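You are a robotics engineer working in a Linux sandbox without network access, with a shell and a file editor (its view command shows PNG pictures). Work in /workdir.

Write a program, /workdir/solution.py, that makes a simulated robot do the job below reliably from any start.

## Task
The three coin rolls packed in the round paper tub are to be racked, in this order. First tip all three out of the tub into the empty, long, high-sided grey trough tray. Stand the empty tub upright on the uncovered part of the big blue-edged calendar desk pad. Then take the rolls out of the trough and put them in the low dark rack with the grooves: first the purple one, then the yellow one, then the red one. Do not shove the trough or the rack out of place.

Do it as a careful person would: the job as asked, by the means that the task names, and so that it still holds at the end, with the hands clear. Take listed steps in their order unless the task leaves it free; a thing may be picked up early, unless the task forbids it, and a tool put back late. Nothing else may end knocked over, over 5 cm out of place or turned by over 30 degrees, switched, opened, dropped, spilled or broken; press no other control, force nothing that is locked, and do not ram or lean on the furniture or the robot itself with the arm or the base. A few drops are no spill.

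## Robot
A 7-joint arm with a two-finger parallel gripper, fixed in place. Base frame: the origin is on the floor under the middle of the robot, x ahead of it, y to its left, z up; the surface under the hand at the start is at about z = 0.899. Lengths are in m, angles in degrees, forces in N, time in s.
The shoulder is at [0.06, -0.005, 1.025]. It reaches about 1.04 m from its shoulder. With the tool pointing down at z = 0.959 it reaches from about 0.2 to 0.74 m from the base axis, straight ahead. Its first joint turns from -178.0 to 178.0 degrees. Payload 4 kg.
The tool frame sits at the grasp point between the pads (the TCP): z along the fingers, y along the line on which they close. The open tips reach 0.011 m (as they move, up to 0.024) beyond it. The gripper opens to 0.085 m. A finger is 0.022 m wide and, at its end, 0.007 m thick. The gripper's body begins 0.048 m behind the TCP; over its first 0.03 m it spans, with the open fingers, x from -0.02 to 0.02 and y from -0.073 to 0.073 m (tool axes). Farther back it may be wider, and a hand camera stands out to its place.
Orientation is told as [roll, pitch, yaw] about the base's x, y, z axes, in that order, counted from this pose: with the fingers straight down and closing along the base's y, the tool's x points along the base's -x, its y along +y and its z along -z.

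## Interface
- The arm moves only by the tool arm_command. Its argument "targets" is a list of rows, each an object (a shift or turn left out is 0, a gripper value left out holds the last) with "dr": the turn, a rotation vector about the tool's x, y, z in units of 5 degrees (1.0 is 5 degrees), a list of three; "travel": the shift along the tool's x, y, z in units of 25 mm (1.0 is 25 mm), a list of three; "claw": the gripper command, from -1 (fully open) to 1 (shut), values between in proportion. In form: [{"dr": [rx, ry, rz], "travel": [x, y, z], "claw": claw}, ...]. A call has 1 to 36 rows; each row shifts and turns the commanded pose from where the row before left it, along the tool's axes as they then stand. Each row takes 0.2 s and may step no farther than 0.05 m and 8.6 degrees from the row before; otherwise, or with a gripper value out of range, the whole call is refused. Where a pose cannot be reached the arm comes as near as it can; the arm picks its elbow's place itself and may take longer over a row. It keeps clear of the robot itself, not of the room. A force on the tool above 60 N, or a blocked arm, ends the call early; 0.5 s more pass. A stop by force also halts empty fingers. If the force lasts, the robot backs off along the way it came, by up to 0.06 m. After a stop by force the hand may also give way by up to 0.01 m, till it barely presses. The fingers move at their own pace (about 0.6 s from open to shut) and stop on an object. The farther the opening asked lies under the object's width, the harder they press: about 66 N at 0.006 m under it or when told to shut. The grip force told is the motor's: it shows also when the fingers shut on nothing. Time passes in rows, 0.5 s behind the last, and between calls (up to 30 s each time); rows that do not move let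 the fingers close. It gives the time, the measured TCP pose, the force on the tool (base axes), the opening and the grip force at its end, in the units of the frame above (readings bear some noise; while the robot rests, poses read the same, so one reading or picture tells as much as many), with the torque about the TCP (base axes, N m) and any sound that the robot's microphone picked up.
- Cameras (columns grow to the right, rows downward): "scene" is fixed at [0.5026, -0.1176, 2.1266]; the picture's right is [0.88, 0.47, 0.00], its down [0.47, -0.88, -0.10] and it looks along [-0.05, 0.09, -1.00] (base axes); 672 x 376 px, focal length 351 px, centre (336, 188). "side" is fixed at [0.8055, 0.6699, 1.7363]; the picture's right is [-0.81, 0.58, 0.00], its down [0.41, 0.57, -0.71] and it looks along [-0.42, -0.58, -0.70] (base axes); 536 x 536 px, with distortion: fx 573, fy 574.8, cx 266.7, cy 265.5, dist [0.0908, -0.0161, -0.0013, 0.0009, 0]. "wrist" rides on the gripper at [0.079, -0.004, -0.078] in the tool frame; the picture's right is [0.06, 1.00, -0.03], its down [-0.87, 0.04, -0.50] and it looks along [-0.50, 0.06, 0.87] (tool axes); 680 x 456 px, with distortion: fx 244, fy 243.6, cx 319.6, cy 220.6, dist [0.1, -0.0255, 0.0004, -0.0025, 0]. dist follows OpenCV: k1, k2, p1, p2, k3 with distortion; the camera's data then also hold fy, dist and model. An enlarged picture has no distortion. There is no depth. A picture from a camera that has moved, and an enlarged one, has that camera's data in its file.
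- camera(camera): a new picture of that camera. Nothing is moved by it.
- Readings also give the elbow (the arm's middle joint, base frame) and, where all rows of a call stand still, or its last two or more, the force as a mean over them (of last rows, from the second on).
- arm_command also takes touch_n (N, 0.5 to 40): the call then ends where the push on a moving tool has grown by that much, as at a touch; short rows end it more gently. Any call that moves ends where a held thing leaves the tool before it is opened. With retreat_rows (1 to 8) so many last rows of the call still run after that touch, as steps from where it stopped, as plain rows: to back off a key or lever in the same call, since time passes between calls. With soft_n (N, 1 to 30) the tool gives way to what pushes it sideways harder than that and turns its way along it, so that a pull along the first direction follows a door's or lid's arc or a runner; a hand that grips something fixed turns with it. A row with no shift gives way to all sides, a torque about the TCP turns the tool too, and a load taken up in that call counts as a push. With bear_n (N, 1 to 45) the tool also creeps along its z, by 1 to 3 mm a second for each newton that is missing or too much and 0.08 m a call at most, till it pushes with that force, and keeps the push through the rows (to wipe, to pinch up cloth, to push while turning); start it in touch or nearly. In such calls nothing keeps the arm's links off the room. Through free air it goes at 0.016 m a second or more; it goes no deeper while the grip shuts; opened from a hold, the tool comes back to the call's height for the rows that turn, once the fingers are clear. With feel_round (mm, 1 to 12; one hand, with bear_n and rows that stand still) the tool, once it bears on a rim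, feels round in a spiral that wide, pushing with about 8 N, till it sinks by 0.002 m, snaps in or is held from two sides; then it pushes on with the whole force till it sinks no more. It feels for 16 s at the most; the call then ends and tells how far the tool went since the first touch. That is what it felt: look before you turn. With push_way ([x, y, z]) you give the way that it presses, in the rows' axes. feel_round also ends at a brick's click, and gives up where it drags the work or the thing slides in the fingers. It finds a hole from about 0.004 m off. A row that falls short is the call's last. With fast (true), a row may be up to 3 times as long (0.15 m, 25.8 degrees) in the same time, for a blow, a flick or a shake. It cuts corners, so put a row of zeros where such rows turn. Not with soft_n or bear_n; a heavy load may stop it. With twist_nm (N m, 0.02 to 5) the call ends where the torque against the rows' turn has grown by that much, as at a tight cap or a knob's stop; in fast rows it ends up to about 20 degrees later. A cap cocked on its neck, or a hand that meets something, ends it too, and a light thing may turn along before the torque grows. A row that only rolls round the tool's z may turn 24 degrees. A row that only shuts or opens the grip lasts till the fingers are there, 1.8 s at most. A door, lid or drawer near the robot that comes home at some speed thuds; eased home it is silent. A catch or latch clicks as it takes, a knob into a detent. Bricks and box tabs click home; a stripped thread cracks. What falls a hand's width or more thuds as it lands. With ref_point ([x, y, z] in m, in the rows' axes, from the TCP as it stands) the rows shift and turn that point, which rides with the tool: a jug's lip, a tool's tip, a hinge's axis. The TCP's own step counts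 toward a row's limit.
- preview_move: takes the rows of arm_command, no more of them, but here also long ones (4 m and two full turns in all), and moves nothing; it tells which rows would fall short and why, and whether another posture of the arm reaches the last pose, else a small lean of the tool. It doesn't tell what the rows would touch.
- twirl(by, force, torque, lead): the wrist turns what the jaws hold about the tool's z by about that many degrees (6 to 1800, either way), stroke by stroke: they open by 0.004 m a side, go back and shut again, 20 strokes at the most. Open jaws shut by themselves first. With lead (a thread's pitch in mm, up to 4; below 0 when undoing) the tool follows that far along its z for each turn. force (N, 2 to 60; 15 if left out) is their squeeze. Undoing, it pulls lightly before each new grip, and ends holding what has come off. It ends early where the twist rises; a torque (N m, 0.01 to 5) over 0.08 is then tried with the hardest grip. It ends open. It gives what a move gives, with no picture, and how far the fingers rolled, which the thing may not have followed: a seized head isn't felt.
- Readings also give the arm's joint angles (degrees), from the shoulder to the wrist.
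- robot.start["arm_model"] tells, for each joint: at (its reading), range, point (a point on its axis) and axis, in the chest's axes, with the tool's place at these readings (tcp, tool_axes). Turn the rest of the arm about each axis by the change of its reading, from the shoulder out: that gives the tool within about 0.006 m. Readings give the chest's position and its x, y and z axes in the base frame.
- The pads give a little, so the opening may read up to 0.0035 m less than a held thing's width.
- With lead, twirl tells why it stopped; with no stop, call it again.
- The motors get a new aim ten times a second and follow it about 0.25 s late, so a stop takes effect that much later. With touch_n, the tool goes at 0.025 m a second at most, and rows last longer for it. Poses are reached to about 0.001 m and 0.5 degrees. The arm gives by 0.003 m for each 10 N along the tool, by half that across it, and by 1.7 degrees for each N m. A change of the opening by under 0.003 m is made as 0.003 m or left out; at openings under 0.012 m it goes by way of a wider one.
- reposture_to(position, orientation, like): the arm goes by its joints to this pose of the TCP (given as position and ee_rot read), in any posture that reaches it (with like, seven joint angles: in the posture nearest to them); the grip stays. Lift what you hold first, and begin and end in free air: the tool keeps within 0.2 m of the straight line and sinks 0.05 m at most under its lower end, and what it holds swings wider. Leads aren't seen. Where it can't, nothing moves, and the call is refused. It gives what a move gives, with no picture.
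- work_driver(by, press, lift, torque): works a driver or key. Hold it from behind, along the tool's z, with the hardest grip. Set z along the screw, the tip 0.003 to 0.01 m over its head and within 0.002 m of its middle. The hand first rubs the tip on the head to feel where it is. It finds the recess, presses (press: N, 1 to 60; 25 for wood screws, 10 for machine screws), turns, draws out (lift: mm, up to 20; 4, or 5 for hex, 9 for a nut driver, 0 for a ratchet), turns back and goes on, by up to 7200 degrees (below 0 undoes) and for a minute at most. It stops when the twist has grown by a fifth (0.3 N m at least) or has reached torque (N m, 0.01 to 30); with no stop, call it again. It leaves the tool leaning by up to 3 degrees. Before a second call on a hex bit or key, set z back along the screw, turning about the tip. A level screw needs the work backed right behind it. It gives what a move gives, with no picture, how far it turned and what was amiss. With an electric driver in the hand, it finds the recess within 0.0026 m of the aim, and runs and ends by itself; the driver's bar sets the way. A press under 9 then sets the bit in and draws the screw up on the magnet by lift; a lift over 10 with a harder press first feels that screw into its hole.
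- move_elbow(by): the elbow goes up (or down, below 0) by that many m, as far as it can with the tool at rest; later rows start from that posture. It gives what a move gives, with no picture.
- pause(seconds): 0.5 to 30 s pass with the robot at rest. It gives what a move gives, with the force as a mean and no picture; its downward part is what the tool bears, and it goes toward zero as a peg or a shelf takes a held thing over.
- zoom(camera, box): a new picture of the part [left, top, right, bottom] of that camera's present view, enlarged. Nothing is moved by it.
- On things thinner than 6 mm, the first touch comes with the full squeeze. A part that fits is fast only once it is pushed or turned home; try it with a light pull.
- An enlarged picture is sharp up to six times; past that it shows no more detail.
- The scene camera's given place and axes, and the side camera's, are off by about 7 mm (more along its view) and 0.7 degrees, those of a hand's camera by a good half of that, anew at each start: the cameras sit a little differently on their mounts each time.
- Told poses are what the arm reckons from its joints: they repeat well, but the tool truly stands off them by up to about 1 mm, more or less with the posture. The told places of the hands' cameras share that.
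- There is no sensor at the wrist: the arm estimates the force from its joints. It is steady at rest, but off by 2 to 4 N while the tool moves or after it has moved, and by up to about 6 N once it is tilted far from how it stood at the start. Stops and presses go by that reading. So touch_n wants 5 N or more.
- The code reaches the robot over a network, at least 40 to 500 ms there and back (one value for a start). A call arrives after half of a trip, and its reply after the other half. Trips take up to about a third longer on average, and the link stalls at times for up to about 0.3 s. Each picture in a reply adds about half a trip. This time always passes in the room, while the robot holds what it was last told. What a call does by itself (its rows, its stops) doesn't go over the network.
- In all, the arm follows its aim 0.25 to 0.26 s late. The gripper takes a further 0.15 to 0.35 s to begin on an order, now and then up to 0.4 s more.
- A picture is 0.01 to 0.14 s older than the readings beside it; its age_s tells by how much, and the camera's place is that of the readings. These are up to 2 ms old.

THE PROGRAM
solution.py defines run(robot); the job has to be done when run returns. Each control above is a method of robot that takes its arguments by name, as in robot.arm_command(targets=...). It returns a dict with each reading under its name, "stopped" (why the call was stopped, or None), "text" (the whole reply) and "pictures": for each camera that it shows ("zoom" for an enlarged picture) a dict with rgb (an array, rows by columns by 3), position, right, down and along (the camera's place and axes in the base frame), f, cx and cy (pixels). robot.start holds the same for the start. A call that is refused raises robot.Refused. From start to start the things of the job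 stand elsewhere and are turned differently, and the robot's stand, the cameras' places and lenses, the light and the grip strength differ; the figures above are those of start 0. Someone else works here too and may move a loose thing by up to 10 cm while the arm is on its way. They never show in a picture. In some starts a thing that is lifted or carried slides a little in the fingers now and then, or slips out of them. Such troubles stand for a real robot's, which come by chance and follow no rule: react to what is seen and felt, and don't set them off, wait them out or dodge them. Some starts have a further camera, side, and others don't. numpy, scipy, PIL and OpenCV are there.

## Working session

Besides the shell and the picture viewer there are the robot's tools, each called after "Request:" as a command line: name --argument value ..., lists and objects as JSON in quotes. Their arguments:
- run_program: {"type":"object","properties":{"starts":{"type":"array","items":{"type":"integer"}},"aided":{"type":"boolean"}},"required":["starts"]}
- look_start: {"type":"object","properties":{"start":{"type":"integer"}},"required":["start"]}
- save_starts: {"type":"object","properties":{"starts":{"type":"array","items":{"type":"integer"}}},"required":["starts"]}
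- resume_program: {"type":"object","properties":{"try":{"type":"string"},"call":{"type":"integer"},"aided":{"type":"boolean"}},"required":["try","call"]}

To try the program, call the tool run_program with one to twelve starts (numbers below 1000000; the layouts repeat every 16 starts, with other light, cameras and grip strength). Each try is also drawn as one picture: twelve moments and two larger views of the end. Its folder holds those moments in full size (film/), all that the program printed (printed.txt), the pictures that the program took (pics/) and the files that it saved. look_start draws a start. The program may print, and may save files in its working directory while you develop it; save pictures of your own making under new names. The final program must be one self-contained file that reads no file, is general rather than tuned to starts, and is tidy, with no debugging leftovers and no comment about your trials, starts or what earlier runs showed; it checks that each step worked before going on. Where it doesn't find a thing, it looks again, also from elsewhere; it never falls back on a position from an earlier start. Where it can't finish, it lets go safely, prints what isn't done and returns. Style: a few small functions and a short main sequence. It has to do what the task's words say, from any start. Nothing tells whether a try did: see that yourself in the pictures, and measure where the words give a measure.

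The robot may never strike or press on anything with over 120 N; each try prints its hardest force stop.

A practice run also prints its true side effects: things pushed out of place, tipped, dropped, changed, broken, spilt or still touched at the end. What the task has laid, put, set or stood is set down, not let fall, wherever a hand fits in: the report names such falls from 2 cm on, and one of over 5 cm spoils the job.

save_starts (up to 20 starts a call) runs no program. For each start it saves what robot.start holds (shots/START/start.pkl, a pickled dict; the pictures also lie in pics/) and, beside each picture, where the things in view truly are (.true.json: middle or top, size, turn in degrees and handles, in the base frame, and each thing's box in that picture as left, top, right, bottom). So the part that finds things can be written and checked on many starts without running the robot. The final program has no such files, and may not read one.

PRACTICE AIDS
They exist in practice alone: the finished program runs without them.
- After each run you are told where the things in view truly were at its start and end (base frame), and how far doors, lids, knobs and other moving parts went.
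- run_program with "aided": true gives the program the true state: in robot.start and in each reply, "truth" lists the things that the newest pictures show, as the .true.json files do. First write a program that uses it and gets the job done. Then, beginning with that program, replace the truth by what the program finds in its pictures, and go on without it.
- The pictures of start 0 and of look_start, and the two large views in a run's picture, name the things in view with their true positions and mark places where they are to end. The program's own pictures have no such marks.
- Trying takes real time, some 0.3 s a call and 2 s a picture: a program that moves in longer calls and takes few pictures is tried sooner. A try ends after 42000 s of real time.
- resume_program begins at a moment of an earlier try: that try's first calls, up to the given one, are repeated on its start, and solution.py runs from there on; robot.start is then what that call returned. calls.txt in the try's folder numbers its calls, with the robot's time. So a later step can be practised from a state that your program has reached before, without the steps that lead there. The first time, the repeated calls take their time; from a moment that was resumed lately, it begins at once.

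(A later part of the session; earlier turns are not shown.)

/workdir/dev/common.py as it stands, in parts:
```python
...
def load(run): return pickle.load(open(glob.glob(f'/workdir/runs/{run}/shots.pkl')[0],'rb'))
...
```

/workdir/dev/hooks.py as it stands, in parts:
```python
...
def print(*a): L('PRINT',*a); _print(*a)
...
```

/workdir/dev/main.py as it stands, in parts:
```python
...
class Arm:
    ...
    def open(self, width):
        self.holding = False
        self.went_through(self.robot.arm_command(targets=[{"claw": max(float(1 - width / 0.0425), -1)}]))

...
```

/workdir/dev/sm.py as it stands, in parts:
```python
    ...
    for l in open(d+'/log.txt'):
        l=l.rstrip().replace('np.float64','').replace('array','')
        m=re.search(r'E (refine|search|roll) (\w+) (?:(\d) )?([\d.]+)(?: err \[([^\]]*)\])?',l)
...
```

Request:
run_program --starts '[310001,45,53,64,72,73,147,86]' --aided true

```text
start 310001: the program ran to its end; ended at 375 s after 243 calls; force stops 0; side effects: none; picture: runs/054_start310001/film.png
truly, at the start (base frame, m): paper tub middle [0.531, 0.15, 0.933], turned -77.0 degrees; narrow tray middle [0.468, -0.068, 0.922], turned -7.0 degrees; desk pad top [0.536, 0.336, 0.901], turned -94.0 degrees; two euro coin roll middle [0.545, 0.153, 0.915], turned 103.0 degrees; coin roll tray middle [0.393, -0.59, 0.907], turned 98.0 degrees; one euro coin roll middle [0.518, 0.147, 0.914], turned 103.0 degrees; five cent coin roll middle [0.53, 0.15, 0.933], turned -77.0 degrees; player card middle [0.601, -0.083, 0.946], turned -88.0 degrees; player card middle [0.637, -0.082, 0.946], turned -88.0 degrees; zero key middle [0.599, -0.179, 0.917], slid to -0.0 (shut 0.0, open 0.002); ok key middle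 [0.646, 0.041, 0.931], slid to -0.0 (shut 0.0, open 0.002); player card middle [0.673, -0.081, 0.946], turned -88.0 degrees; comma key middle [0.597, -0.206, 0.917], slid to -0.0 (shut 0.0, open 0.002); one key middle [0.625, -0.181, 0.917], slid to -0.0 (shut 0.0, open 0.002); equals key middle [0.595, -0.234, 0.917], slid to -0.0 (shut 0.0, open 0.002); pay out key middle [0.65, 0.092, 0.931], slid to -0.0 (shut 0.0, open 0.002)
truly, at the end (base frame, m): paper tub middle [0.562, 0.351, 0.936], turned -134.0 degrees; narrow tray middle [0.468, -0.069, 0.922], turned -7.0 degrees; desk pad top [0.536, 0.336, 0.901], turned -94.0 degrees; two euro coin roll middle [0.387, -0.534, 0.915], turned 8.0 degrees; coin roll tray middle [0.393, -0.589, 0.907], turned 98.0 degrees; one euro coin roll middle [0.395, -0.601, 0.914], turned 8.0 degrees; five cent coin roll middle [0.39, -0.568, 0.913], turned -172.0 degrees; desk bell middle [0.567, -0.745, 0.923], turned -94.0 degrees; receipt pad middle [0.607, -0.565, 0.901], turned -109.0 degrees; rubber stamp middle [0.72, -0.651, 0.937], turned -86.0 degrees; ink pad middle [0.696, -0.765, 0.906], turned -94.0 degrees; ten euro banknote middle [0.619, -0.332, 0.903], its own corners [[0.554, -0.362, 0.902], [0.681, -0.368, 0.902], [0.685, -0.301, 0.902], [0.558, -0.295, 0.902]], 100% lying open; plus key middle [0.593, -0.262, 0.917], slid to -0.0 (shut 0.0, open 0.002); minus key middle [0.619, -0.264, 0.917], slid to -0.0 (shut 0.0, open 0.002)
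truly, parts that move: zero key slides from 0 (shut) to 2 (open) mm: -0 at the start, -0 to -0 on the way, -0 at the end; ok key slides from 0 (shut) to 2 (open) mm: -0 at the start, -0 to -0 on the way, -0 at the end; comma key slides from 0 (shut) to 2 (open) mm: -0 at the start, -0 to -0 on the way, -0 at the end; one key slides from 0 (shut) to 2 (open) mm: -0 at the start, -0 to -0 on the way, -0 at the end; equals key slides from 0 (shut) to 2 (open) mm: -0 at the start, -0 to -0 on the way, -0 at the end; pay out key slides from 0 (shut) to 2 (open) mm: -0 at the start, -0 to -0 on the way, -0 at the end; plus five key slides from 0 (shut) to 2 (open) mm: -0 at the start, -0 to -0 on the way, -0 at the end; plus ten key slides from 0 (shut) to 2 (open) mm: -0 at the start, -0 to -0 on the way, -0 at the end

start 45: the program ran to its end; ended at 344 s after 211 calls; force stops 0; side effects: roll tray was pushed out of place; picture: runs/054_start45/film.png
truly, at the start (base frame, m): paper tub middle [0.447, 0.193, 0.931], turned -99.0 degrees; narrow tray middle [0.439, -0.038, 0.921], turned 1.0 degrees; desk pad top [0.442, 0.385, 0.899], turned -87.0 degrees; two euro coin roll middle [0.464, 0.191, 0.913], turned 81.0 degrees; coin roll tray middle [0.444, -0.43, 0.905], turned 80.0 degrees; one euro coin roll middle [0.43, 0.196, 0.912], turned 77.0 degrees; five cent coin roll middle [0.445, 0.194, 0.928], turned -100.0 degrees; player card middle [0.581, -0.009, 0.944], turned -87.0 degrees; ok key middle [0.591, 0.108, 0.93], slid to -0.0 (shut 0.0, open 0.002); player card middle [0.617, -0.007, 0.944], turned -87.0 degrees; pay out key middle [0.588, 0.16, 0.93], slid to -0.0 (shut 0.0, open 0.002); plus ten key middle [0.629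, 0.11, 0.93], slid to -0.0 (shut 0.0, open 0.002); plus five key middle [0.626, 0.162, 0.93], slid to -0.0 (shut 0.0, open 0.002); player card middle [0.653, -0.005, 0.944], turned -87.0 degrees; zero key middle [0.576, -0.116, 0.916], slid to -0.0 (shut 0.0, open 0.002); one key middle [0.601, -0.114, 0.916], slid to -0.0 (shut 0.0, open 0.002)
truly, at the end (base frame, m): paper tub middle [0.431, 0.398, 0.934], turned -105.0 degrees; narrow tray middle [0.442, 0.016, 0.921], turned -1.0 degrees; desk pad top [0.442, 0.385, 0.899], turned -87.0 degrees; two euro coin roll middle [0.444, -0.407, 0.914], turned -10.0 degrees; coin roll tray middle [0.444, -0.43, 0.905], turned 80.0 degrees; one euro coin roll middle [0.436, -0.482, 0.913], turned -10.0 degrees; five cent coin roll middle [0.441, -0.442, 0.912], turned 170.0 degrees; ten euro banknote middle [0.616, -0.264, 0.901], its own corners [[0.556, -0.303, 0.901], [0.683, -0.292, 0.901], [0.677, -0.226, 0.901], [0.55, -0.236, 0.901]], 100% lying open; receipt pad middle [0.663, -0.516, 0.899], turned -103.0 degrees; plus key middle [0.581, -0.199, 0.916], slid to -0.0 (shut 0.0, open 0.002); minus key middle [0.607, -0.198, 0.916], slid to -0.0 (shut 0.0, open 0.002); equals key middle [0.579, -0.171, 0.916], slid to -0.0 (shut 0.0, open 0.002); bell button middle [0.621, -0.681, 0.956], slid to -0.0 (shut 0.0, open 0.005); times key middle [0.632, -0.196, 0.916], slid to -0.0 (shut 0.0, open 0.002); three key middle [0.605, -0.17, 0.916], slid to -0.0 (shut 0.0, open 0.002); comma key middle [0.577, -0.144, 0.916], slid to -0.0 (shut 0.0, open 0.002)
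truly, parts that move: ok key slides from 0 (shut) to 2 (open) mm: -0 at the start, -0 to -0 on the way, -0 at the end; pay out key slides from 0 (shut) to 2 (open) mm: -0 at the start, -0 to -0 on the way, -0 at the end; plus ten key slides from 0 (shut) to 2 (open) mm: -0 at the start, -0 to -0 on the way, -0 at the end; plus five key slides from 0 (shut) to 2 (open) mm: -0 at the start, -0 to -0 on the way, -0 at the end; zero key slides from 0 (shut) to 2 (open) mm: -0 at the start, -0 to -0 on the way, -0 at the end; one key slides from 0 (shut) to 2 (open) mm: -0 at the start, -0 to -0 on the way, -0 at the end; comma key slides from 0 (shut) to 2 (open) mm: -0 at the start, -0 to -0 on the way, -0 at the end; equals key slides from 0 (shut) to 2 (open) mm: -0 at the start, -0 to -0 on the way, -0 at the end

start 53: the program ran to its end; ended at 292 s after 202 calls; force stops 0; side effects: none; picture: runs/054_start53/film.png
truly, at the start (base frame, m): paper tub middle [0.499, 0.175, 0.93], turned -83.0 degrees; narrow tray middle [0.398, -0.088, 0.92], turned -177.0 degrees; desk pad top [0.501, 0.358, 0.898], turned -93.0 degrees; two euro coin roll middle [0.513, 0.173, 0.912], turned 95.0 degrees; coin roll tray middle [0.405, -0.419, 0.904], turned -102.0 degrees; one euro coin roll middle [0.486, 0.173, 0.911], turned 97.0 degrees; five cent coin roll middle [0.494, 0.177, 0.932], turned 90.0 degrees; pay out key middle [0.62, 0.117, 0.929], slid to -0.0 (shut 0.0, open 0.002); ok key middle [0.617, 0.065, 0.929], slid to -0.0 (shut 0.0, open 0.002); player card middle [0.594, -0.049, 0.943], turned -93.0 degrees; plus five key middle [0.658, 0.115, 0.929], slid to -0.0 (shut 0.0, open 0.002); plus ten key middle [0.655, 0.063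, 0.929], slid to -0.0 (shut 0.0, open 0.002); player card middle [0.63, -0.051, 0.943], turned -93.0 degrees
truly, at the end (base frame, m): paper tub middle [0.512, 0.366, 0.933], turned -123.0 degrees; narrow tray middle [0.399, -0.088, 0.92], turned -177.0 degrees; desk pad top [0.501, 0.358, 0.898], turned -93.0 degrees; two euro coin roll middle [0.411, -0.396, 0.913], turned -12.0 degrees; coin roll tray middle [0.405, -0.419, 0.904], turned -102.0 degrees; one euro coin roll middle [0.401, -0.444, 0.912], turned -12.0 degrees; five cent coin roll middle [0.425, -0.322, 0.91], turned -12.0 degrees; plus key middle [0.557, -0.229, 0.915], slid to -0.0 (shut 0.0, open 0.002); ten euro banknote middle [0.6, -0.307, 0.9], its own corners [[0.535, -0.339, 0.9], [0.662, -0.342, 0.9], [0.664, -0.275, 0.9], [0.537, -0.272, 0.9]], 100% lying open; minus key middle [0.583, -0.232, 0.915], slid to -0.0 (shut 0.0, open 0.002); equals key middle [0.56, -0.201, 0.915], slid to -0.0 (shut 0.0, open 0.002); times key middle [0.609, -0.235, 0.915], slid to -0.0 (shut 0.0, open 0.002); three key middle [0.586, -0.204, 0.915], slid to -0.0 (shut 0.0, open 0.002); comma key middle [0.563, -0.173, 0.915], slid to -0.0 (shut 0.0, open 0.002); receipt pad middle [0.593, -0.6, 0.898], turned -139.0 degrees; six key middle [0.612, -0.207, 0.915], slid to -0.0 (shut 0.0, open 0.002)
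truly, parts that move: pay out key slides from 0 (shut) to 2 (open) mm: -0 at the start, -0 to -0 on the way, -0 at the end; ok key slides from 0 (shut) to 2 (open) mm: -0 at the start, -0 to -0 on the way, -0 at the end; plus five key slides from 0 (shut) to 2 (open) mm: -0 at the start, -0 to -0 on the way, -0 at the end; plus ten key slides from 0 (shut) to 2 (open) mm: -0 at the start, -0 to -0 on the way, -0 at the end; zero key slides from 0 (shut) to 2 (open) mm: -0 at the start, -0 to -0 on the way, -0 at the end; comma key slides from 0 (shut) to 2 (open) mm: -0 at the start, -0 to -0 on the way, -0 at the end; equals key slides from 0 (shut) to 2 (open) mm: -0 at the start, -0 to -0 on the way, -0 at the end; plus key slides from 0 (shut) to 2 (open) mm: -0 at the start, -0 to -0 on the way, -0 at the end

start 64: the program ran to its end; ended at 292 s after 202 calls; force stops 0; side effects: none; picture: runs/054_start64/film.png
truly, at the start (base frame, m): paper tub middle [0.472, 0.217, 0.934], turned -92.0 degrees; narrow tray middle [0.402, 0.0, 0.924], turned 16.0 degrees; desk pad top [0.463, 0.399, 0.902], turned -88.0 degrees; two euro coin roll middle [0.488, 0.218, 0.916], turned 94.0 degrees; coin roll tray middle [0.441, -0.396, 0.908], turned 87.0 degrees; one euro coin roll middle [0.457, 0.218, 0.915], turned -87.0 degrees; five cent coin roll middle [0.471, 0.217, 0.933], turned -86.0 degrees; player card middle [0.558, 0.021, 0.947], turned -99.0 degrees; zero key middle [0.582, -0.105, 0.919], slid to -0.0 (shut 0.0, open 0.002); comma key middle [0.583, -0.133, 0.919], slid to -0.0 (shut 0.0, open 0.002); equals key middle [0.584, -0.161, 0.919], slid to -0.0 (shut 0.0, open 0.002); plus key middle [0.585, -0.189, 0.919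], slid to -0.0 (shut 0.0, open 0.002); player card middle [0.594, 0.015, 0.947], turned -99.0 degrees; one key middle [0.608, -0.105, 0.919], slid to -0.0 (shut 0.0, open 0.002); two key middle [0.609, -0.133, 0.919], slid to -0.0 (shut 0.0, open 0.002); three key middle [0.61, -0.161, 0.919], slid to -0.0 (shut 0.0, open 0.002)
truly, at the end (base frame, m): paper tub middle [0.479, 0.426, 0.937], turned -124.0 degrees; narrow tray middle [0.402, -0.002, 0.924], turned 16.0 degrees; desk pad top [0.463, 0.399, 0.902], turned -88.0 degrees; two euro coin roll middle [0.441, -0.378, 0.917], turned -1.0 degrees; coin roll tray middle [0.441, -0.396, 0.908], turned 87.0 degrees; one euro coin roll middle [0.444, -0.342, 0.915], turned 178.0 degrees; five cent coin roll middle [0.442, -0.42, 0.914], turned 177.0 degrees; ten euro banknote middle [0.619, -0.255, 0.904], its own corners [[0.557, -0.292, 0.903], [0.684, -0.285, 0.903], [0.68, -0.218, 0.903], [0.554, -0.226, 0.903]], 100% lying open; plus key middle [0.585, -0.189, 0.919], slid to -0.0 (shut 0.0, open 0.002); minus key middle [0.611, -0.189, 0.919], slid to -0.0 (shut 0.0, open 0.002); equals key middle [0.584, -0.161, 0.919], slid to -0.0 (shut 0.0, open 0.002); receipt pad middle [0.646, -0.556, 0.902], turned -103.0 degrees; three key middle [0.61, -0.161, 0.919], slid to -0.0 (shut 0.0, open 0.002); times key middle [0.637, -0.188, 0.919], slid to -0.0 (shut 0.0, open 0.002); comma key middle [0.583, -0.133, 0.919], slid to -0.0 (shut 0.0, open 0.002); six key middle [0.636, -0.16, 0.919], slid to -0.0 (shut 0.0, open 0.002)
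truly, parts that move: zero key slides from 0 (shut) to 2 (open) mm: -0 at the start, -0 to -0 on the way, -0 at the end; comma key slides from 0 (shut) to 2 (open) mm: -0 at the start, -0 to -0 on the way, -0 at the end; equals key slides from 0 (shut) to 2 (open) mm: -0 at the start, -0 to -0 on the way, -0 at the end; plus key slides from 0 (shut) to 2 (open) mm: -0 at the start, -0 to -0 on the way, -0 at the end; one key slides from 0 (shut) to 2 (open) mm: -0 at the start, -0 to -0 on the way, -0 at the end; two key slides from 0 (shut) to 2 (open) mm: -0 at the start, -0 to -0 on the way, -0 at the end; three key slides from 0 (shut) to 2 (open) mm: -0 at the start, -0 to -0 on the way, -0 at the end; pay out key slides from 0 (shut) to 2 (open) mm: -0 at the start, -0 to -0 on the way, -0 at the end

start 72: the program ran to its end; ended at 315 s after 203 calls; force stops 0; side effects: none; picture: runs/054_start72/film.png
truly, at the start (base frame, m): paper tub middle [0.5, 0.171, 0.942], turned -106.0 degrees; narrow tray middle [0.415, -0.054, 0.932], turned -168.0 degrees; desk pad top [0.49, 0.355, 0.91], turned -89.0 degrees; two euro coin roll middle [0.514, 0.168, 0.924], turned 74.0 degrees; coin roll tray middle [0.385, -0.404, 0.916], turned -68.0 degrees; one euro coin roll middle [0.486, 0.175, 0.923], turned 74.0 degrees; five cent coin roll middle [0.498, 0.172, 0.942], turned -106.0 degrees; player card middle [0.573, -0.061, 0.955], turned -78.0 degrees; zero key middle [0.599, -0.152, 0.927], slid to -0.0 (shut 0.0, open 0.002); comma key middle [0.599, -0.18, 0.927], slid to -0.0 (shut 0.0, open 0.002); player card middle [0.608, -0.054, 0.955], turned -78.0 degrees; equals key middle [0.599, -0.208, 0.927], slid to -0.0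 (shut 0.0, open 0.002); plus key middle [0.6, -0.236, 0.927], slid to -0.0 (shut 0.0, open 0.002); one key middle [0.625, -0.152, 0.927], slid to -0.0 (shut 0.0, open 0.002); two key middle [0.625, -0.18, 0.927], slid to -0.0 (shut 0.0, open 0.002); three key middle [0.625, -0.208, 0.927], slid to -0.0 (shut 0.0, open 0.002)
truly, at the end (base frame, m): paper tub middle [0.51, 0.369, 0.945], turned -129.0 degrees; narrow tray middle [0.415, -0.055, 0.932], turned -168.0 degrees; desk pad top [0.49, 0.355, 0.91], turned -89.0 degrees; two euro coin roll middle [0.378, -0.388, 0.925], turned 21.0 degrees; coin roll tray middle [0.386, -0.408, 0.916], turned -68.0 degrees; one euro coin roll middle [0.365, -0.356, 0.923], turned 21.0 degrees; five cent coin roll middle [0.39, -0.42, 0.922], turned -159.0 degrees; plus key middle [0.6, -0.236, 0.927], slid to -0.0 (shut 0.0, open 0.002); ten euro banknote middle [0.632, -0.303, 0.912], its own corners [[0.57, -0.339, 0.911], [0.697, -0.334, 0.911], [0.695, -0.267, 0.911], [0.568, -0.272, 0.911]], 100% lying open; equals key middle [0.599, -0.208, 0.927], slid to -0.0 (shut 0.0, open 0.002); minus key middle [0.626, -0.236, 0.927], slid to -0.0 (shut 0.0, open 0.002); comma key middle [0.599, -0.18, 0.927], slid to -0.0 (shut 0.0, open 0.002); receipt pad middle [0.67, -0.533, 0.91], turned -46.0 degrees; three key middle [0.625, -0.208, 0.927], slid to -0.0 (shut 0.0, open 0.002); times key middle [0.652, -0.236, 0.927], slid to -0.0 (shut 0.0, open 0.002); zero key middle [0.599, -0.152, 0.927], slid to -0.0 (shut 0.0, open 0.002)
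truly, parts that move: zero key slides from 0 (shut) to 2 (open) mm: -0 at the start, -0 to -0 on the way, -0 at the end; comma key slides from 0 (shut) to 2 (open) mm: -0 at the start, -0 to -0 on the way, -0 at the end; equals key slides from 0 (shut) to 2 (open) mm: -0 at the start, -0 to -0 on the way, -0 at the end; plus key slides from 0 (shut) to 2 (open) mm: -0 at the start, -0 to -0 on the way, -0 at the end; one key slides from 0 (shut) to 2 (open) mm: -0 at the start, -0 to -0 on the way, -0 at the end; two key slides from 0 (shut) to 2 (open) mm: -0 at the start, -0 to -0 on the way, -0 at the end; three key slides from 0 (shut) to 2 (open) mm: -0 at the start, -0 to -0 on the way, -0 at the end; pay out key slides from 0 (shut) to 2 (open) mm: -0 at the start, -0 to -0 on the way, -0 at the end

start 73: the program ran to its end; ended at 383 s after 240 calls; force stops 0; side effects: none; picture: runs/054_start73/film.png
truly, at the start (base frame, m): paper tub middle [0.493, 0.175, 0.927], turned -78.0 degrees; narrow tray middle [0.493, -0.052, 0.917], turned 12.0 degrees; desk pad top [0.478, 0.354, 0.895], turned -83.0 degrees; two euro coin roll middle [0.507, 0.178, 0.909], turned 102.0 degrees; coin roll tray middle [0.502, -0.405, 0.901], turned 88.0 degrees; one euro coin roll middle [0.479, 0.172, 0.908], turned 102.0 degrees; five cent coin roll middle [0.49, 0.174, 0.927], turned -78.0 degrees; player card middle [0.641, -0.031, 0.94], turned -83.0 degrees; ok key middle [0.643, 0.086, 0.926], slid to -0.0 (shut 0.0, open 0.002); pay out key middle [0.637, 0.138, 0.926], slid to -0.0 (shut 0.0, open 0.002); player card middle [0.676, -0.027, 0.94], turned -83.0 degrees; plus ten key middle [0.681, 0.091, 0.926], slid to -0.0 (shut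 0.0, open 0.002); zero key middle [0.636, -0.129, 0.912], slid to -0.0 (shut 0.0, open 0.002); plus five key middle [0.675, 0.142, 0.926], slid to -0.0 (shut 0.0, open 0.002); player card middle [0.712, -0.023, 0.94], turned -83.0 degrees; comma key middle [0.64, -0.157, 0.912], slid to -0.0 (shut 0.0, open 0.002)
truly, at the end (base frame, m): paper tub middle [0.454, 0.375, 0.93], turned -163.0 degrees; narrow tray middle [0.493, -0.053, 0.917], turned 12.0 degrees; desk pad top [0.478, 0.354, 0.895], turned -83.0 degrees; two euro coin roll middle [0.503, -0.385, 0.91], turned -1.0 degrees; coin roll tray middle [0.503, -0.406, 0.901], turned 88.0 degrees; one euro coin roll middle [0.502, -0.418, 0.909], turned -2.0 degrees; five cent coin roll middle [0.502, -0.462, 0.908], turned 178.0 degrees; plus key middle [0.647, -0.212, 0.912], slid to -0.0 (shut 0.0, open 0.002); ten euro banknote middle [0.692, -0.284, 0.897], its own corners [[0.634, -0.326, 0.897], [0.759, -0.308, 0.897], [0.75, -0.241, 0.897], [0.624, -0.26, 0.897]], 100% lying open; equals key middle [0.643, -0.184, 0.912], slid to -0.0 (shut 0.0, open 0.002); minus key middle [0.673, -0.209, 0.912], slid to -0.0 (shut 0.0, open 0.002); comma key middle [0.64, -0.157, 0.912], slid to -0.0 (shut 0.0, open 0.002); three key middle [0.669, -0.181, 0.912], slid to -0.0 (shut 0.0, open 0.002); times key middle [0.698, -0.206, 0.912], slid to -0.0 (shut 0.0, open 0.002); receipt pad middle [0.693, -0.599, 0.895], turned -89.0 degrees; two key middle [0.665, -0.153, 0.912], slid to -0.0 (shut 0.0, open 0.002)
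truly, parts that move: ok key slides from 0 (shut) to 2 (open) mm: -0 at the start, -0 to -0 on the way, -0 at the end; pay out key slides from 0 (shut) to 2 (open) mm: -0 at the start, -0 to -0 on the way, -0 at the end; plus ten key slides from 0 (shut) to 2 (open) mm: -0 at the start, -0 to -0 on the way, -0 at the end; zero key slides from 0 (shut) to 2 (open) mm: -0 at the start, -0 to -0 on the way, -0 at the end; plus five key slides from 0 (shut) to 2 (open) mm: -0 at the start, -0 to -0 on the way, -0 at the end; comma key slides from 0 (shut) to 2 (open) mm: -0 at the start, -0 to -0 on the way, -0 at the end; one key slides from 0 (shut) to 2 (open) mm: -0 at the start, -0 to -0 on the way, -0 at the end; equals key slides from 0 (shut) to 2 (open) mm: -0 at the start, -0 to -0 on the way, -0 at the end
What the hand held slipped out at 112 s.
What the hand held slipped out at 272 s.

start 147: the program ran to its end; ended at 327 s after 201 calls; force stops 0; side effects: none; picture: runs/054_start147/film.png
truly, at the start (base frame, m): paper tub middle [0.535, 0.14, 0.938], turned -99.0 degrees; narrow tray middle [0.482, -0.081, 0.927], turned -6.0 degrees; desk pad top [0.56, 0.327, 0.906], turned -95.0 degrees; two euro coin roll middle [0.553, 0.137, 0.92], turned 86.0 degrees; coin roll tray middle [0.416, -0.57, 0.912], turned 71.0 degrees; one euro coin roll middle [0.522, 0.142, 0.919], turned 81.0 degrees; five cent coin roll middle [0.535, 0.14, 0.936], turned -95.0 degrees; equals key middle [0.61, -0.244, 0.922], slid to -0.0 (shut 0.0, open 0.002); plus key middle [0.607, -0.272, 0.922], slid to -0.0 (shut 0.0, open 0.002); comma key middle [0.612, -0.216, 0.922], slid to -0.0 (shut 0.0, open 0.002); zero key middle [0.615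, -0.188, 0.922], slid to -0.0 (shut 0.0, open 0.002); three key middle [0.636, -0.246, 0.922], slid to -0.0 (shut 0.0, open 0.002); minus key middle [0.633, -0.274, 0.922], slid to -0.0 (shut 0.0, open 0.002); player card middle [0.626, -0.076, 0.951], turned -95.0 degrees; two key middle [0.638, -0.218, 0.922], slid to -0.0 (shut 0.0, open 0.002); one key middle [0.641, -0.19, 0.922], slid to -0.0 (shut 0.0, open 0.002)
truly, at the end (base frame, m): paper tub middle [0.566, 0.352, 0.941], turned -136.0 degrees; narrow tray middle [0.482, -0.082, 0.927], turned -5.0 degrees; desk pad top [0.56, 0.327, 0.906], turned -95.0 degrees; two euro coin roll middle [0.422, -0.551, 0.92], turned -19.0 degrees; coin roll tray middle [0.418, -0.564, 0.912], turned 71.0 degrees; one euro coin roll middle [0.435, -0.518, 0.919], turned -19.0 degrees; five cent coin roll middle [0.447, -0.482, 0.918], turned 162.0 degrees; bell button middle [0.574, -0.754, 0.963], slid to -0.0 (shut 0.0, open 0.005); receipt pad middle [0.622, -0.633, 0.906], turned -83.0 degrees; desk bell middle [0.574, -0.754, 0.928], turned -95.0 degrees; ten euro banknote middle [0.633, -0.341, 0.908], its own corners [[0.567, -0.371, 0.907], [0.694, -0.379, 0.907], [0.698, -0.312, 0.907], [0.572, -0.304, 0.907]], 100% lying open; plus key middle [0.607, -0.272, 0.922], slid to -0.0 (shut 0.0, open 0.002); rubber stamp middle [0.728, -0.663, 0.942], turned -87.0 degrees; minus key middle [0.633, -0.274, 0.922], slid to -0.0 (shut 0.0, open 0.002); equals key middle [0.61, -0.244, 0.922], slid to -0.0 (shut 0.0, open 0.002); ink pad middle [0.702, -0.776, 0.911], turned -95.0 degrees
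truly, parts that move: equals key slides from 0 (shut) to 2 (open) mm: -0 at the start, -0 to -0 on the way, -0 at the end; plus key slides from 0 (shut) to 2 (open) mm: -0 at the start, -0 to -0 on the way, -0 at the end; comma key slides from 0 (shut) to 2 (open) mm: -0 at the start, -0 to -0 on the way, -0 at the end; zero key slides from 0 (shut) to 2 (open) mm: -0 at the start, -0 to -0 on the way, -0 at the end; three key slides from 0 (shut) to 2 (open) mm: -0 at the start, -0 to -0 on the way, -0 at the end; minus key slides from 0 (shut) to 2 (open) mm: -0 at the start, -0 to -0 on the way, -0 at the end; two key slides from 0 (shut) to 2 (open) mm: -0 at the start, -0 to -0 on the way, -0 at the end; one key slides from 0 (shut) to 2 (open) mm: -0 at the start, -0 to -0 on the way, -0 at the end

start 86: the program ran to its end; ended at 325 s after 201 calls; force stops 0; side effects: none; picture: runs/054_start86/film.png
truly, at the start (base frame, m): paper tub middle [0.524, 0.119, 0.935], turned -86.0 degrees; narrow tray middle [0.345, -0.193, 0.925], turned -16.0 degrees; desk pad top [0.54, 0.303, 0.903], turned -97.0 degrees; two euro coin roll middle [0.538, 0.12, 0.917], turned 94.0 degrees; coin roll tray middle [0.382, -0.561, 0.909], turned 98.0 degrees; one euro coin roll middle [0.511, 0.118, 0.916], turned 94.0 degrees; five cent coin roll middle [0.522, 0.119, 0.935], turned -86.0 degrees; pay out key middle [0.643, 0.055, 0.934], slid to -0.0 (shut 0.0, open 0.002); ok key middle [0.636, 0.003, 0.934], slid to -0.0 (shut 0.0, open 0.002); player card middle [0.605, -0.11, 0.948], turned -97.0 degrees; plus five key middle [0.68, 0.05, 0.934], slid to -0.0 (shut 0.0, open 0.002); plus ten key middle [0.674, -0.002, 0.934], slid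 to -0.0 (shut 0.0, open 0.002); player card middle [0.641, -0.115, 0.948], turned -97.0 degrees
truly, at the end (base frame, m): paper tub middle [0.54, 0.324, 0.938], turned -135.0 degrees; narrow tray middle [0.346, -0.195, 0.925], turned -16.0 degrees; desk pad top [0.54, 0.303, 0.903], turned -97.0 degrees; two euro coin roll middle [0.376, -0.536, 0.918], turned 7.0 degrees; coin roll tray middle [0.381, -0.552, 0.909], turned 98.0 degrees; one euro coin roll middle [0.368, -0.46, 0.917], turned 7.0 degrees; five cent coin roll middle [0.391, -0.613, 0.916], turned -172.0 degrees; receipt pad middle [0.575, -0.588, 0.903], turned -141.0 degrees; bell button middle [0.524, -0.778, 0.96], slid to -0.0 (shut 0.0, open 0.005); desk bell middle [0.524, -0.778, 0.926], turned -97.0 degrees; ten euro banknote middle [0.594, -0.368, 0.905], its own corners [[0.528, -0.395, 0.905], [0.654, -0.407, 0.905], [0.661, -0.34, 0.905], [0.534, -0.328, 0.905]], 100% lying open; plus key middle [0.553, -0.294, 0.92], slid to -0.0 (shut 0.0, open 0.002); minus key middle [0.579, -0.296, 0.92], slid to -0.0 (shut 0.0, open 0.002); rubber stamp middle [0.681, -0.692, 0.939], turned -89.0 degrees; equals key middle [0.556, -0.266, 0.92], slid to -0.0 (shut 0.0, open 0.002); times key middle [0.605, -0.299, 0.92], slid to -0.0 (shut 0.0, open 0.002)
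truly, parts that move: pay out key slides from 0 (shut) to 2 (open) mm: -0 at the start, -0 to -0 on the way, -0 at the end; ok key slides from 0 (shut) to 2 (open) mm: -0 at the start, -0 to -0 on the way, -0 at the end; plus five key slides from 0 (shut) to 2 (open) mm: -0 at the start, -0 to -0 on the way, -0 at the end; plus ten key slides from 0 (shut) to 2 (open) mm: -0 at the start, -0 to -0 on the way, -0 at the end; zero key slides from 0 (shut) to 2 (open) mm: -0 at the start, -0 to -0 on the way, -0 at the end; comma key slides from 0 (shut) to 2 (open) mm: -0 at the start, -0 to -0 on the way, -0 at the end; equals key slides from 0 (shut) to 2 (open) mm: -0 at the start, -0 to -0 on the way, -0 at the end; plus key slides from 0 (shut) to 2 (open) mm: -0 at the start, -0 to -0 on the way, -0 at the end
```

```bash
cd /workdir && cp dev/main_v10.py solution.py; python dev/sm.py 054 | awk '!(/bias/ && s[$0]++)' | cut -c1-190
```

```text
== 054_start147
 58.0 NUDGED bias 14
145.8 E grasps purple 476 (end, open 14, held, ([ 0. , 0. , 13.8]), lean 0, wrist -65) in trough [(p, [-81, -8, 17], 99), (y, [-113, -6, 16], 97), (r, [-135, -27, 15], 100)]
250.9 E grasps red 0 None in trough [(p, [-478, 13, 17], 76), (y, [-440, 2, 16], 77), (r, [-134, -29, 15], 97)]
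279.3 NUDGED rolled red 3
317.9     moved rack [0.416, -0.57, 0.912] -> [0.418, -0.565, 0.912] yaw 71.0 tilt 0
326.0 real 335 grip 84 tilts 1 1 1 80 98 113 2 2 2 2 2 refused 0 previews 1 {'trough': (2.0, 0.84), 'tub': (0.8, 1.0), 'rack': (2.3, 1.0), 'roll1': (1.5, 0.89), 'roll2': (0.7, 0.82)}
== 054_start310001
 53.9 NUDGED bias -13
141.9 E grasps purple 60 (TIP, open 3, held, ([-12.,  0., 22.]), lean 24, wrist -17) in trough [(p, [122, -35, 17], 84), (y, [-123, 27, 16], 90), (r, [-86, 4, 15], 79)]
167.8 NUDGED rolled purple 3
219.1 E grasps yellow 72 (TIP, open 3, held, ([12. , 0. , 22.2]), lean 24, wrist 20) in trough [(p, [-472, 26, 17], 105), (y, [-123, 27, 16], 90), (r, [-86, 4, 15], 78)]
246.3 NUDGED rolled red 3
281.9 NUDGED rolled yellow 3
374.3 real 392 grip 88 tilts 0 1 1 80 98 113 1 1 1 2 1 refused 1 previews 2 {'trough': (2.1, 0.88), 'tub': (0.6, 0.88), 'rack': (0.8, 0.95), 'roll1': (1.7, 0.94), 'roll2': (1.4, 0.81)}
== 054_start45
 61.9 NUDGED bias 14
152.7 E grasps purple 272 (end, open 8, held, ([ 0. , 0. , 13.8]), lean 0, wrist -73) in trough [(p, [-74, 15, 17], 90), (y, [-102, 34, 16], 88), (r, [-134, 9, 15], 91)]
205.4 E grasps yellow 84 (TIP, open 3, held, ([ 0. , 0. , 20.7]), lean 12, wrist 21) in trough [(p, [-370, -3, 17], 79), (y, [-101, 34, 16], 90), (r, [-134, 10, 15], 91)]
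223.9     moved trough [0.44, -0.039, 0.921] -> [0.441, -0.021, 0.921] yaw 0.0 tilt 0
229.1     moved trough [0.441, -0.021, 0.921] -> [0.441, -0.003, 0.921] yaw 0.0 tilt 0
234.6     moved trough [0.441, -0.003, 0.921] -> [0.443, 0.016, 0.921] yaw 0.0 tilt 0
234.6 NUDGED rolled yellow 3
343.5 real 356 grip 26 tilts 0 14 14 80 99 113 13 12 12 12 12 refused 1 previews 1 {'trough': (2.1, 0.77), 'tub': (0.8, 0.88), 'rack': (0.3, 1.0), 'roll1': (1.5, 1.0), 'roll2': (1.2, 0.79)}
== 054_start53
 52.6 NUDGED bias 14
133.0 E grasps purple 352 (end, open 14, held, ([ 0. , 0. , 13.8]), lean 0, wrist -46) in trough [(p, [-81, -9, 17], 105), (y, [-108, -16, 16], 105), (r, [-128, -31, 15], 106)]
224.9 E grasps red 6 (TIP, open 3, held, ([-12. ,  0. , 22.3]), lean 24, wrist 45) in trough [(p, [-310, 5, 17], 75), (y, [-357, 18, 16], 75), (r, [-130, -31, 15], 104)]
250.9 NUDGED rolled red 3
291.4 real 311 grip 66 tilts 0 1 1 80 98 113 2 2 1 1 1 refused 0 previews 1 {'trough': (2.5, 0.77), 'tub': (0.5, 1.0), 'rack': (0.9, 1.0), 'roll1': (1.3, 1.0), 'roll2': (1.1, 0.93)}
== 054_start64
 49.9 NUDGED bias 14
131.3 E grasps purple 436 (side, open 14, held, ([ 0., 0., 18.]), lean 0, wrist 26) in trough [(p, [2, 16, 17], 99), (y, [-138, -11, 16], 91), (r, [-111, -7, 15], 90)]
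169.0 E grasps yellow 0 None in trough [(p, [-375, 67, 17], 73), (y, [-138, -12, 16], 91), (r, [-111, -8, 15], 90)]
195.9 NUDGED rolled red 3
291.9 real 321 grip 31 tilts 0 0 1 80 98 113 9 8 8 8 8 refused 0 previews 1 {'trough': (2.4, 0.68), 'tub': (1.6, 1.0), 'rack': (0.2, 1.0), 'roll1': (1.9, 0.97), 'roll2': (1.9, 0.75)}
== 054_start72
 53.2 NUDGED bias -18
140.3 E grasps purple 224 (end, open 8, held, ([ 3. , 0. , 13.8]), lean 0, wrist -65) in trough [(p, [-84, 14, 17], 82), (y, [-112, 8, 16], 85), (r, [-137, 17, 15], 89)]
241.4 E grasps red 0 None in trough [(p, [-314, 104, 17], 99), (y, [-281, 111, 16], 99), (r, [-137, 17, 15], 90)]
269.2 NUDGED rolled red 3
314.4 real 330 grip 26 tilts 0 1 1 79 98 113 2 2 2 2 2 refused 0 previews 1 {'trough': (1.8, 0.94), 'tub': (1.5, 1.0), 'rack': (1.0, 0.99), 'roll1': (1.8, 0.89), 'roll2': (1.8, 0.72)}
== 054_start73
 62.5 NUDGED bias -18
111.8     moved tub [0.518, 0.023, 1.011] -> [0.481, 0.284, 0.93] yaw -132.0 tilt 0
111.8   #55 arm_co 10 [0.4165, 0.3873, 1.0186] w 0.0 g 60 F [-2.0, -1.7, 0.3] STOP stopped in row 10: the held thing left the tool; the commanded pose is now the measured one
111.8 PRINT What the hand held slipped out at 112 s.
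198.0 E grasps purple 64 (side, open 8, held, ([ 0., 0., 18.]), lean 0, wrist -19) in trough [(p, [30, -38, 17], 57), (y, [-44, 9, 16], 58), (r, [-122, 33, 15], 58)]
271.4     moved yellow [0.494, -0.092, 0.909] -> [0.496, -0.085, 0.909] yaw -20.0 tilt 17
272.5   #166 arm_co 12 [0.4947, -0.0965, 0.9832] w 0.0 g 24 F [-0.9, 1.3, -1.1] STOP stopped in row 1: the held thing left the tool; the commanded pose is now the measured one
272.5 PRINT What the hand held slipped out at 272 s.
382.0 real 392 grip 76 tilts 0 0 1 80 98 113 4 1 1 1 1 1 1 refused 2 previews 2 {'trough': (2.5, 0.97), 'tub': (1.4, 1.0), 'rack': (1.4, 1.0), 'roll1': (2.0, 0.97), 'roll2': (1.7, 0.89)}
== 054_start86
 62.8 NUDGED bias -13
150.4 E grasps purple 296 (end, open 14, held, ([ 3. , 0. , 13.8]), lean 0, wrist -81) in trough [(p, [-87, 6, 17], 69), (y, [-106, 33, 16], 66), (r, [-138, 21, 15], 90)]
249.2 E grasps red 0 None in trough [(p, [-326, -131, 17], 113), (y, [-256, -102, 16], 113), (r, [-138, 21, 15], 90)]
278.0 NUDGED rolled red 3
315.9     moved rack [0.382, -0.56, 0.909] -> [0.381, -0.554, 0.909] yaw 98.0 tilt 0
324.8 real 339 grip 70 tilts 0 1 1 80 98 113 2 2 1 2 2 refused 5 previews 1 {'trough': (1.8, 0.91), 'tub': (1.7, 1.0), 'rack': (0.8, 1.0), 'roll1': (1.9, 0.94), 'roll2': (1.4, 0.82)}
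```

```bash
cd /workdir; awk '($1>204 && $1<275)' runs/054_start45/log.txt | grep -v "E search\|repost" | sed 's/ q \[[^]]*\]//; s/np.float64//g; s/array//g' | cut -c1-200 | uniq | head -40; ls runs/054_start45/pics | grep png | tr '\n' ' '; sed -n 128,146p runs/054_start45/calls.txt | tr '\n' ';'; grep -B5 -A2 "moved rack" runs/054_start{86,147}/log.txt | sed 's/ q \[[^]]*\]//' | cut -c22-150
```

```text
205.4   #118 arm_co 3 [0.3873, -0.0422, 1.0641] w 0.0676 g 0 F [0.0, -0.8, -0.3] 
205.4   #119 picture 19 wrist
205.4 E refine trough 0.86 err [-1.1  1.3] 0.3
205.4 E roll yellow 1 1.00 err [-0.  -1.2  0.2] 0.9 pitch 0
205.4 E roll red 1 1.00 err [ 0.4 -0.5  0.2] 1.0 pitch 0
205.4 E grasps yellow 84 ('TIP', 'open 3', 'held', ([ 0. ,  0. , 20.7]), 'lean 12', 'wrist 21') in trough [('p', [-370, -3, 17], 79), ('y', [-101, 34, 16], 90), ('r', [-134, 10, 15], 91)]
208.4   #120 arm_co 1 [0.3873, -0.0423, 1.0646] w 0.0151 g 0 F [-0.3, -0.8, -0.6] 
209.8   #122 arm_co 2 [0.3874, -0.0426, 1.1207] w 0.0151 g 0 F [0.6, -1.2, -2.9] 
217.1   #125 arm_co 5 [0.4041, -0.1296, 0.9999] w 0.0151 g 0 F [0.5, -1.0, 0.5] 
220.3   #126 arm_co 6 [0.4044, -0.1372, 0.9484] w 0.0151 g 0 F [-0.9, -0.2, 1.1] STOP stopped in row 6: the force on the tool changed by as much as was asked; the commanded pose now lies on the row's 
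223.9     moved trough [0.44, -0.039, 0.921] -> [0.441, -0.021, 0.921] yaw 0.0 tilt 0
223.9   #127 arm_co 14 [0.4048, -0.1296, 0.9569] w 0.0151 g 0 F [-1.4, -0.1, 0.1] 
225.4   #128 arm_co 2 [0.4054, -0.1292, 0.9483] w 0.0151 g 0 F [-0.3, 0.0, 2.9] STOP stopped in row 2: the force on the tool changed by as much as was asked; the commanded pose now lies on the row's l
229.1     moved trough [0.441, -0.021, 0.921] -> [0.441, -0.003, 0.921] yaw 0.0 tilt 0
229.1   #129 arm_co 14 [0.4045, -0.1213, 0.9569] w 0.0151 g 0 F [-0.2, 0.6, -0.4] 
230.8   #130 arm_co 2 [0.405, -0.1214, 0.9459] w 0.0151 g 0 F [0.3, 0.1, 1.6] STOP stopped in row 2: the force on the tool changed by as much as was asked; the commanded pose now lies on the row's lin
234.6     moved trough [0.441, -0.003, 0.921] -> [0.443, 0.016, 0.921] yaw 0.0 tilt 0
234.6   #131 arm_co 15 [0.405, -0.1131, 0.9576] w 0.0151 g 0 F [0.1, -1.4, -0.6] 
234.6 NUDGED rolled yellow 3
235.9   #132 arm_co 3 [0.405, -0.1129, 1.0071] w 0.0151 g 0 F [-1.1, -1.8, -3.0] 
237.8   #134 arm_co 4 [0.4056, -0.1137, 1.1201] w 0.0151 g 0 F [0.7, -1.6, -1.5] 
244.8   #137 arm_co 3 [0.388, -0.0427, 1.064] w 0.0151 g 0 F [-1.5, -1.4, -1.6] 
244.8   #138 picture 20 wrist
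244.8 E refine trough 0.82 err [-2.1  0.2] -0.6
247.4   #140 arm_co 2 [0.3886, -0.0431, 1.1206] w 0.0151 g 0 F [-0.3, -1.0, -2.5] 
250.9   #143 arm_co 3 [0.3898, 0.0121, 1.0643] w 0.0151 g 0 F [-1.3, -2.1, -0.1] 
250.9   #144 picture 21 wrist
250.9 E refine trough 0.82 err [-2.1  0.6] -0.4
250.9 E roll yellow 1 1.00 err [-0.1 -0.3  1.2] -0.1 pitch 0
250.9 E roll red 1 1.00 err [-0.3 -0.3  1.2] 0.5 pitch 0
250.9 E grasps yellow 10 ('side', 'open 10', 'held', ([ 0. ,  0. , 21.2]), 'lean 12', 'wrist 11') in trough [('p', [-424, -6, 17], 80), ('y', [-100, 34, 16], 89), ('r', [-134, 9, 15], 92)]
253.8   #146 arm_co 2 [0.3896, 0.0119, 1.1202] w 0.0151 g 0 F [-1.2, -2.4, -0.9] 
257.7   #149 arm_co 4 [0.4068, -0.0651, 1.0268] w 0.0151 g 0 F [1.2, -0.6, -0.3] 
259.9   #151 arm_co 1 [0.4067, -0.0654, 1.0272] w 0.0703 g 0 F [0.9, -0.6, 0.0] 
259.9   #152 picture 22 wrist
259.9 E roll yellow 2 1.00 err [ 0.5 -0.3  1.2] -0.3 pitch 0
259.9 E roll red 2 1.00 err [-0.3 -0.3  1.2] 0.6 pitch 0
259.9 E grasps yellow 10 ('side', 'open 10', 'held', ([ 0. ,  0. , 21.2]), 'lean 12', 'wrist 11') in trough [('p', [-424, -6, 17], 80), ('y', [-100, 34, 16], 89), ('r', [-134, 9, 15], 92)]
262.4   #154 arm_co 1 [0.4067, -0.0654, 1.0272] w 0.0336 g 0 F [1.0, -0.6, 0.2] 
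263.6   #155 arm_co 2 [0.4071, -0.0656, 0.9922] w 0.0336 g 0 F [2.2, -0.3, 1.0] 
000_scene.png 000_side.png 000_wrist.png 001_scene.png 008_wrist.png 017_wrist.png 024_wrist.png 025_scene.png 033_wrist.png 034_scene.png 041_wrist.png 051_wrist.png 059_wrist.png 067_wrist.png 068_scene.png 087_wrist.png 088_scene.png 095_wrist.png 102_wrist.png 111_wrist.png 122_wrist.png 136_wrist.png 142_wrist.png 164_wrist.png 171_wrist.png 179_wrist.png 191_wrist.png 204_wrist.png 210_wrist.png 219_wrist.png 230_wrist.png 244_wrist.png 128 229.1 s arm_command;129 230.8 s arm_command;130 234.6 s arm_command;131 235.9 s arm_command;132 236.3 s preview_move;133 237.8 s arm_command;134 243.2 s reposture_to;135 243.5 s preview_move;136 244.8 s arm_command;137 245.1 s camera;138 246.2 s preview_move;139 247.4 s arm_command;140 249.2 s reposture_to;141 249.5 s preview_move;142 250.9 s arm_command;143 251.1 s camera;144 252.7 s preview_move;145 253.8 s arm_command;146 255.8 s reposture_to;txt-309.7   #188 arm_co 13 [0.3901, -0.6121, 0.9924] w 0.0216 g 70 F [-0.3, 0.3, -1.0] 
txt-309.7   #189 picture 26 wrist
txt-311.3   #190 arm_co 1 [0.3894, -0.6115, 0.963] w 0.0216 g 70 F [0.3, 0.3, -1.3] 
txt-313.4   #191 arm_co 4 [0.39, -0.6118, 0.9341] w 0.0216 g 70 F [2.4, -0.8, 4.4] 
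txt-314.4   #192 arm_co 1 [0.3901, -0.6109, 0.9343] w 0.0216 g 70 F [1.1, 0.2, 0.3] 
txt:315.9     moved rack [0.382, -0.56, 0.909] -> [0.381, -0.554, 0.909] yaw 98.0 tilt 0
txt-315.9   #193 arm_co 1 [0.3906, -0.6107, 0.9347] w 0.0324 g 0 F [1.4, 0.7, 1.7] 
txt-317.1   #194 arm_co 1 [0.3897, -0.6068, 0.953] w 0.0324 g 0 F [1.1, 0.4, -0.5] 

.txt-311.7   #188 arm_co 11 [0.4491, -0.4787, 0.996] w 0.0211 g 83 F [-0.8, -1.2, -2.1] 
.txt-311.7   #189 picture 26 wrist
.txt-313.2   #190 arm_co 1 [0.4488, -0.4783, 0.9659] w 0.0211 g 84 F [-1.6, 0.0, -1.7] 
.txt-315.7   #191 arm_co 4 [0.4494, -0.4783, 0.9369] w 0.0211 g 83 F [-0.8, 0.4, 2.8] STOP stopped in row 4: the force on the too
.txt-316.7   #192 arm_co 1 [0.4494, -0.4783, 0.9369] w 0.0211 g 84 F [-0.8, 0.4, 2.5] 
.txt:317.9     moved rack [0.416, -0.57, 0.912] -> [0.418, -0.565, 0.912] yaw 71.0 tilt 0
.txt-317.9   #193 arm_co 1 [0.4482, -0.4785, 0.9372] w 0.0325 g 0 F [-1.1, -0.6, 2.2] 
.txt-319.0   #194 arm_co 1 [0.4502, -0.4743, 0.957] w 0.0325 g 0 F [-3.2, 0.1, 1.5] 
```

```bash
cd /workdir && python - <<'E'
import pickle,cv2,numpy as np
S=pickle.load(open('runs/054_start45/shots.pkl','rb'))
for i in (19,20,21):
    print(S[i]['truth']['one euro coin roll'])
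print(S[19]['truth']['narrow tray'])
cv2.imwrite('/tmp/m.png',np.hstack([cv2.resize(S[i]['pic']['rgb'][20:320,250:600,::-1],None,fx=1.5,fy=1.5) for i in (19,21,22)]))
E
sed -n 116,128p runs/054_start45/calls.txt | tr '\n' ';'
```

```text
{'name': 'one euro coin roll', 'centre': [0.405, -0.138, 0.913], 'size': [0.06, 0.023, 0.023], 'yaw': -1.0, 'tilt': 122, 'foot_top_z': [0.896, 0.929]}
{'name': 'one euro coin roll', 'centre': [0.406, -0.083, 0.912], 'size': [0.06, 0.023, 0.023], 'yaw': -1.0, 'tilt': 120, 'foot_top_z': [0.896, 0.928]}
{'name': 'one euro coin roll', 'centre': [0.406, -0.083, 0.912], 'size': [0.06, 0.023, 0.023], 'yaw': -1.0, 'tilt': 120, 'foot_top_z': [0.896, 0.928]}
{'name': 'narrow tray', 'centre': [0.44, -0.039, 0.921], 'size': [0.142, 0.3, 0.049], 'yaw': 0.0, 'tilt': 0, 'foot_top_z': [0.896, 0.945]}
116 204.0 s preview_move;117 205.4 s arm_command;118 205.7 s camera;119 208.4 s arm_command;120 208.7 s preview_move;121 209.8 s arm_command;122 215.0 s reposture_to;123 215.3 s preview_move;124 217.1 s arm_command;125 220.3 s arm_command;126 223.9 s arm_command;127 225.4 s arm_command;128 229.1 s arm_command;
```

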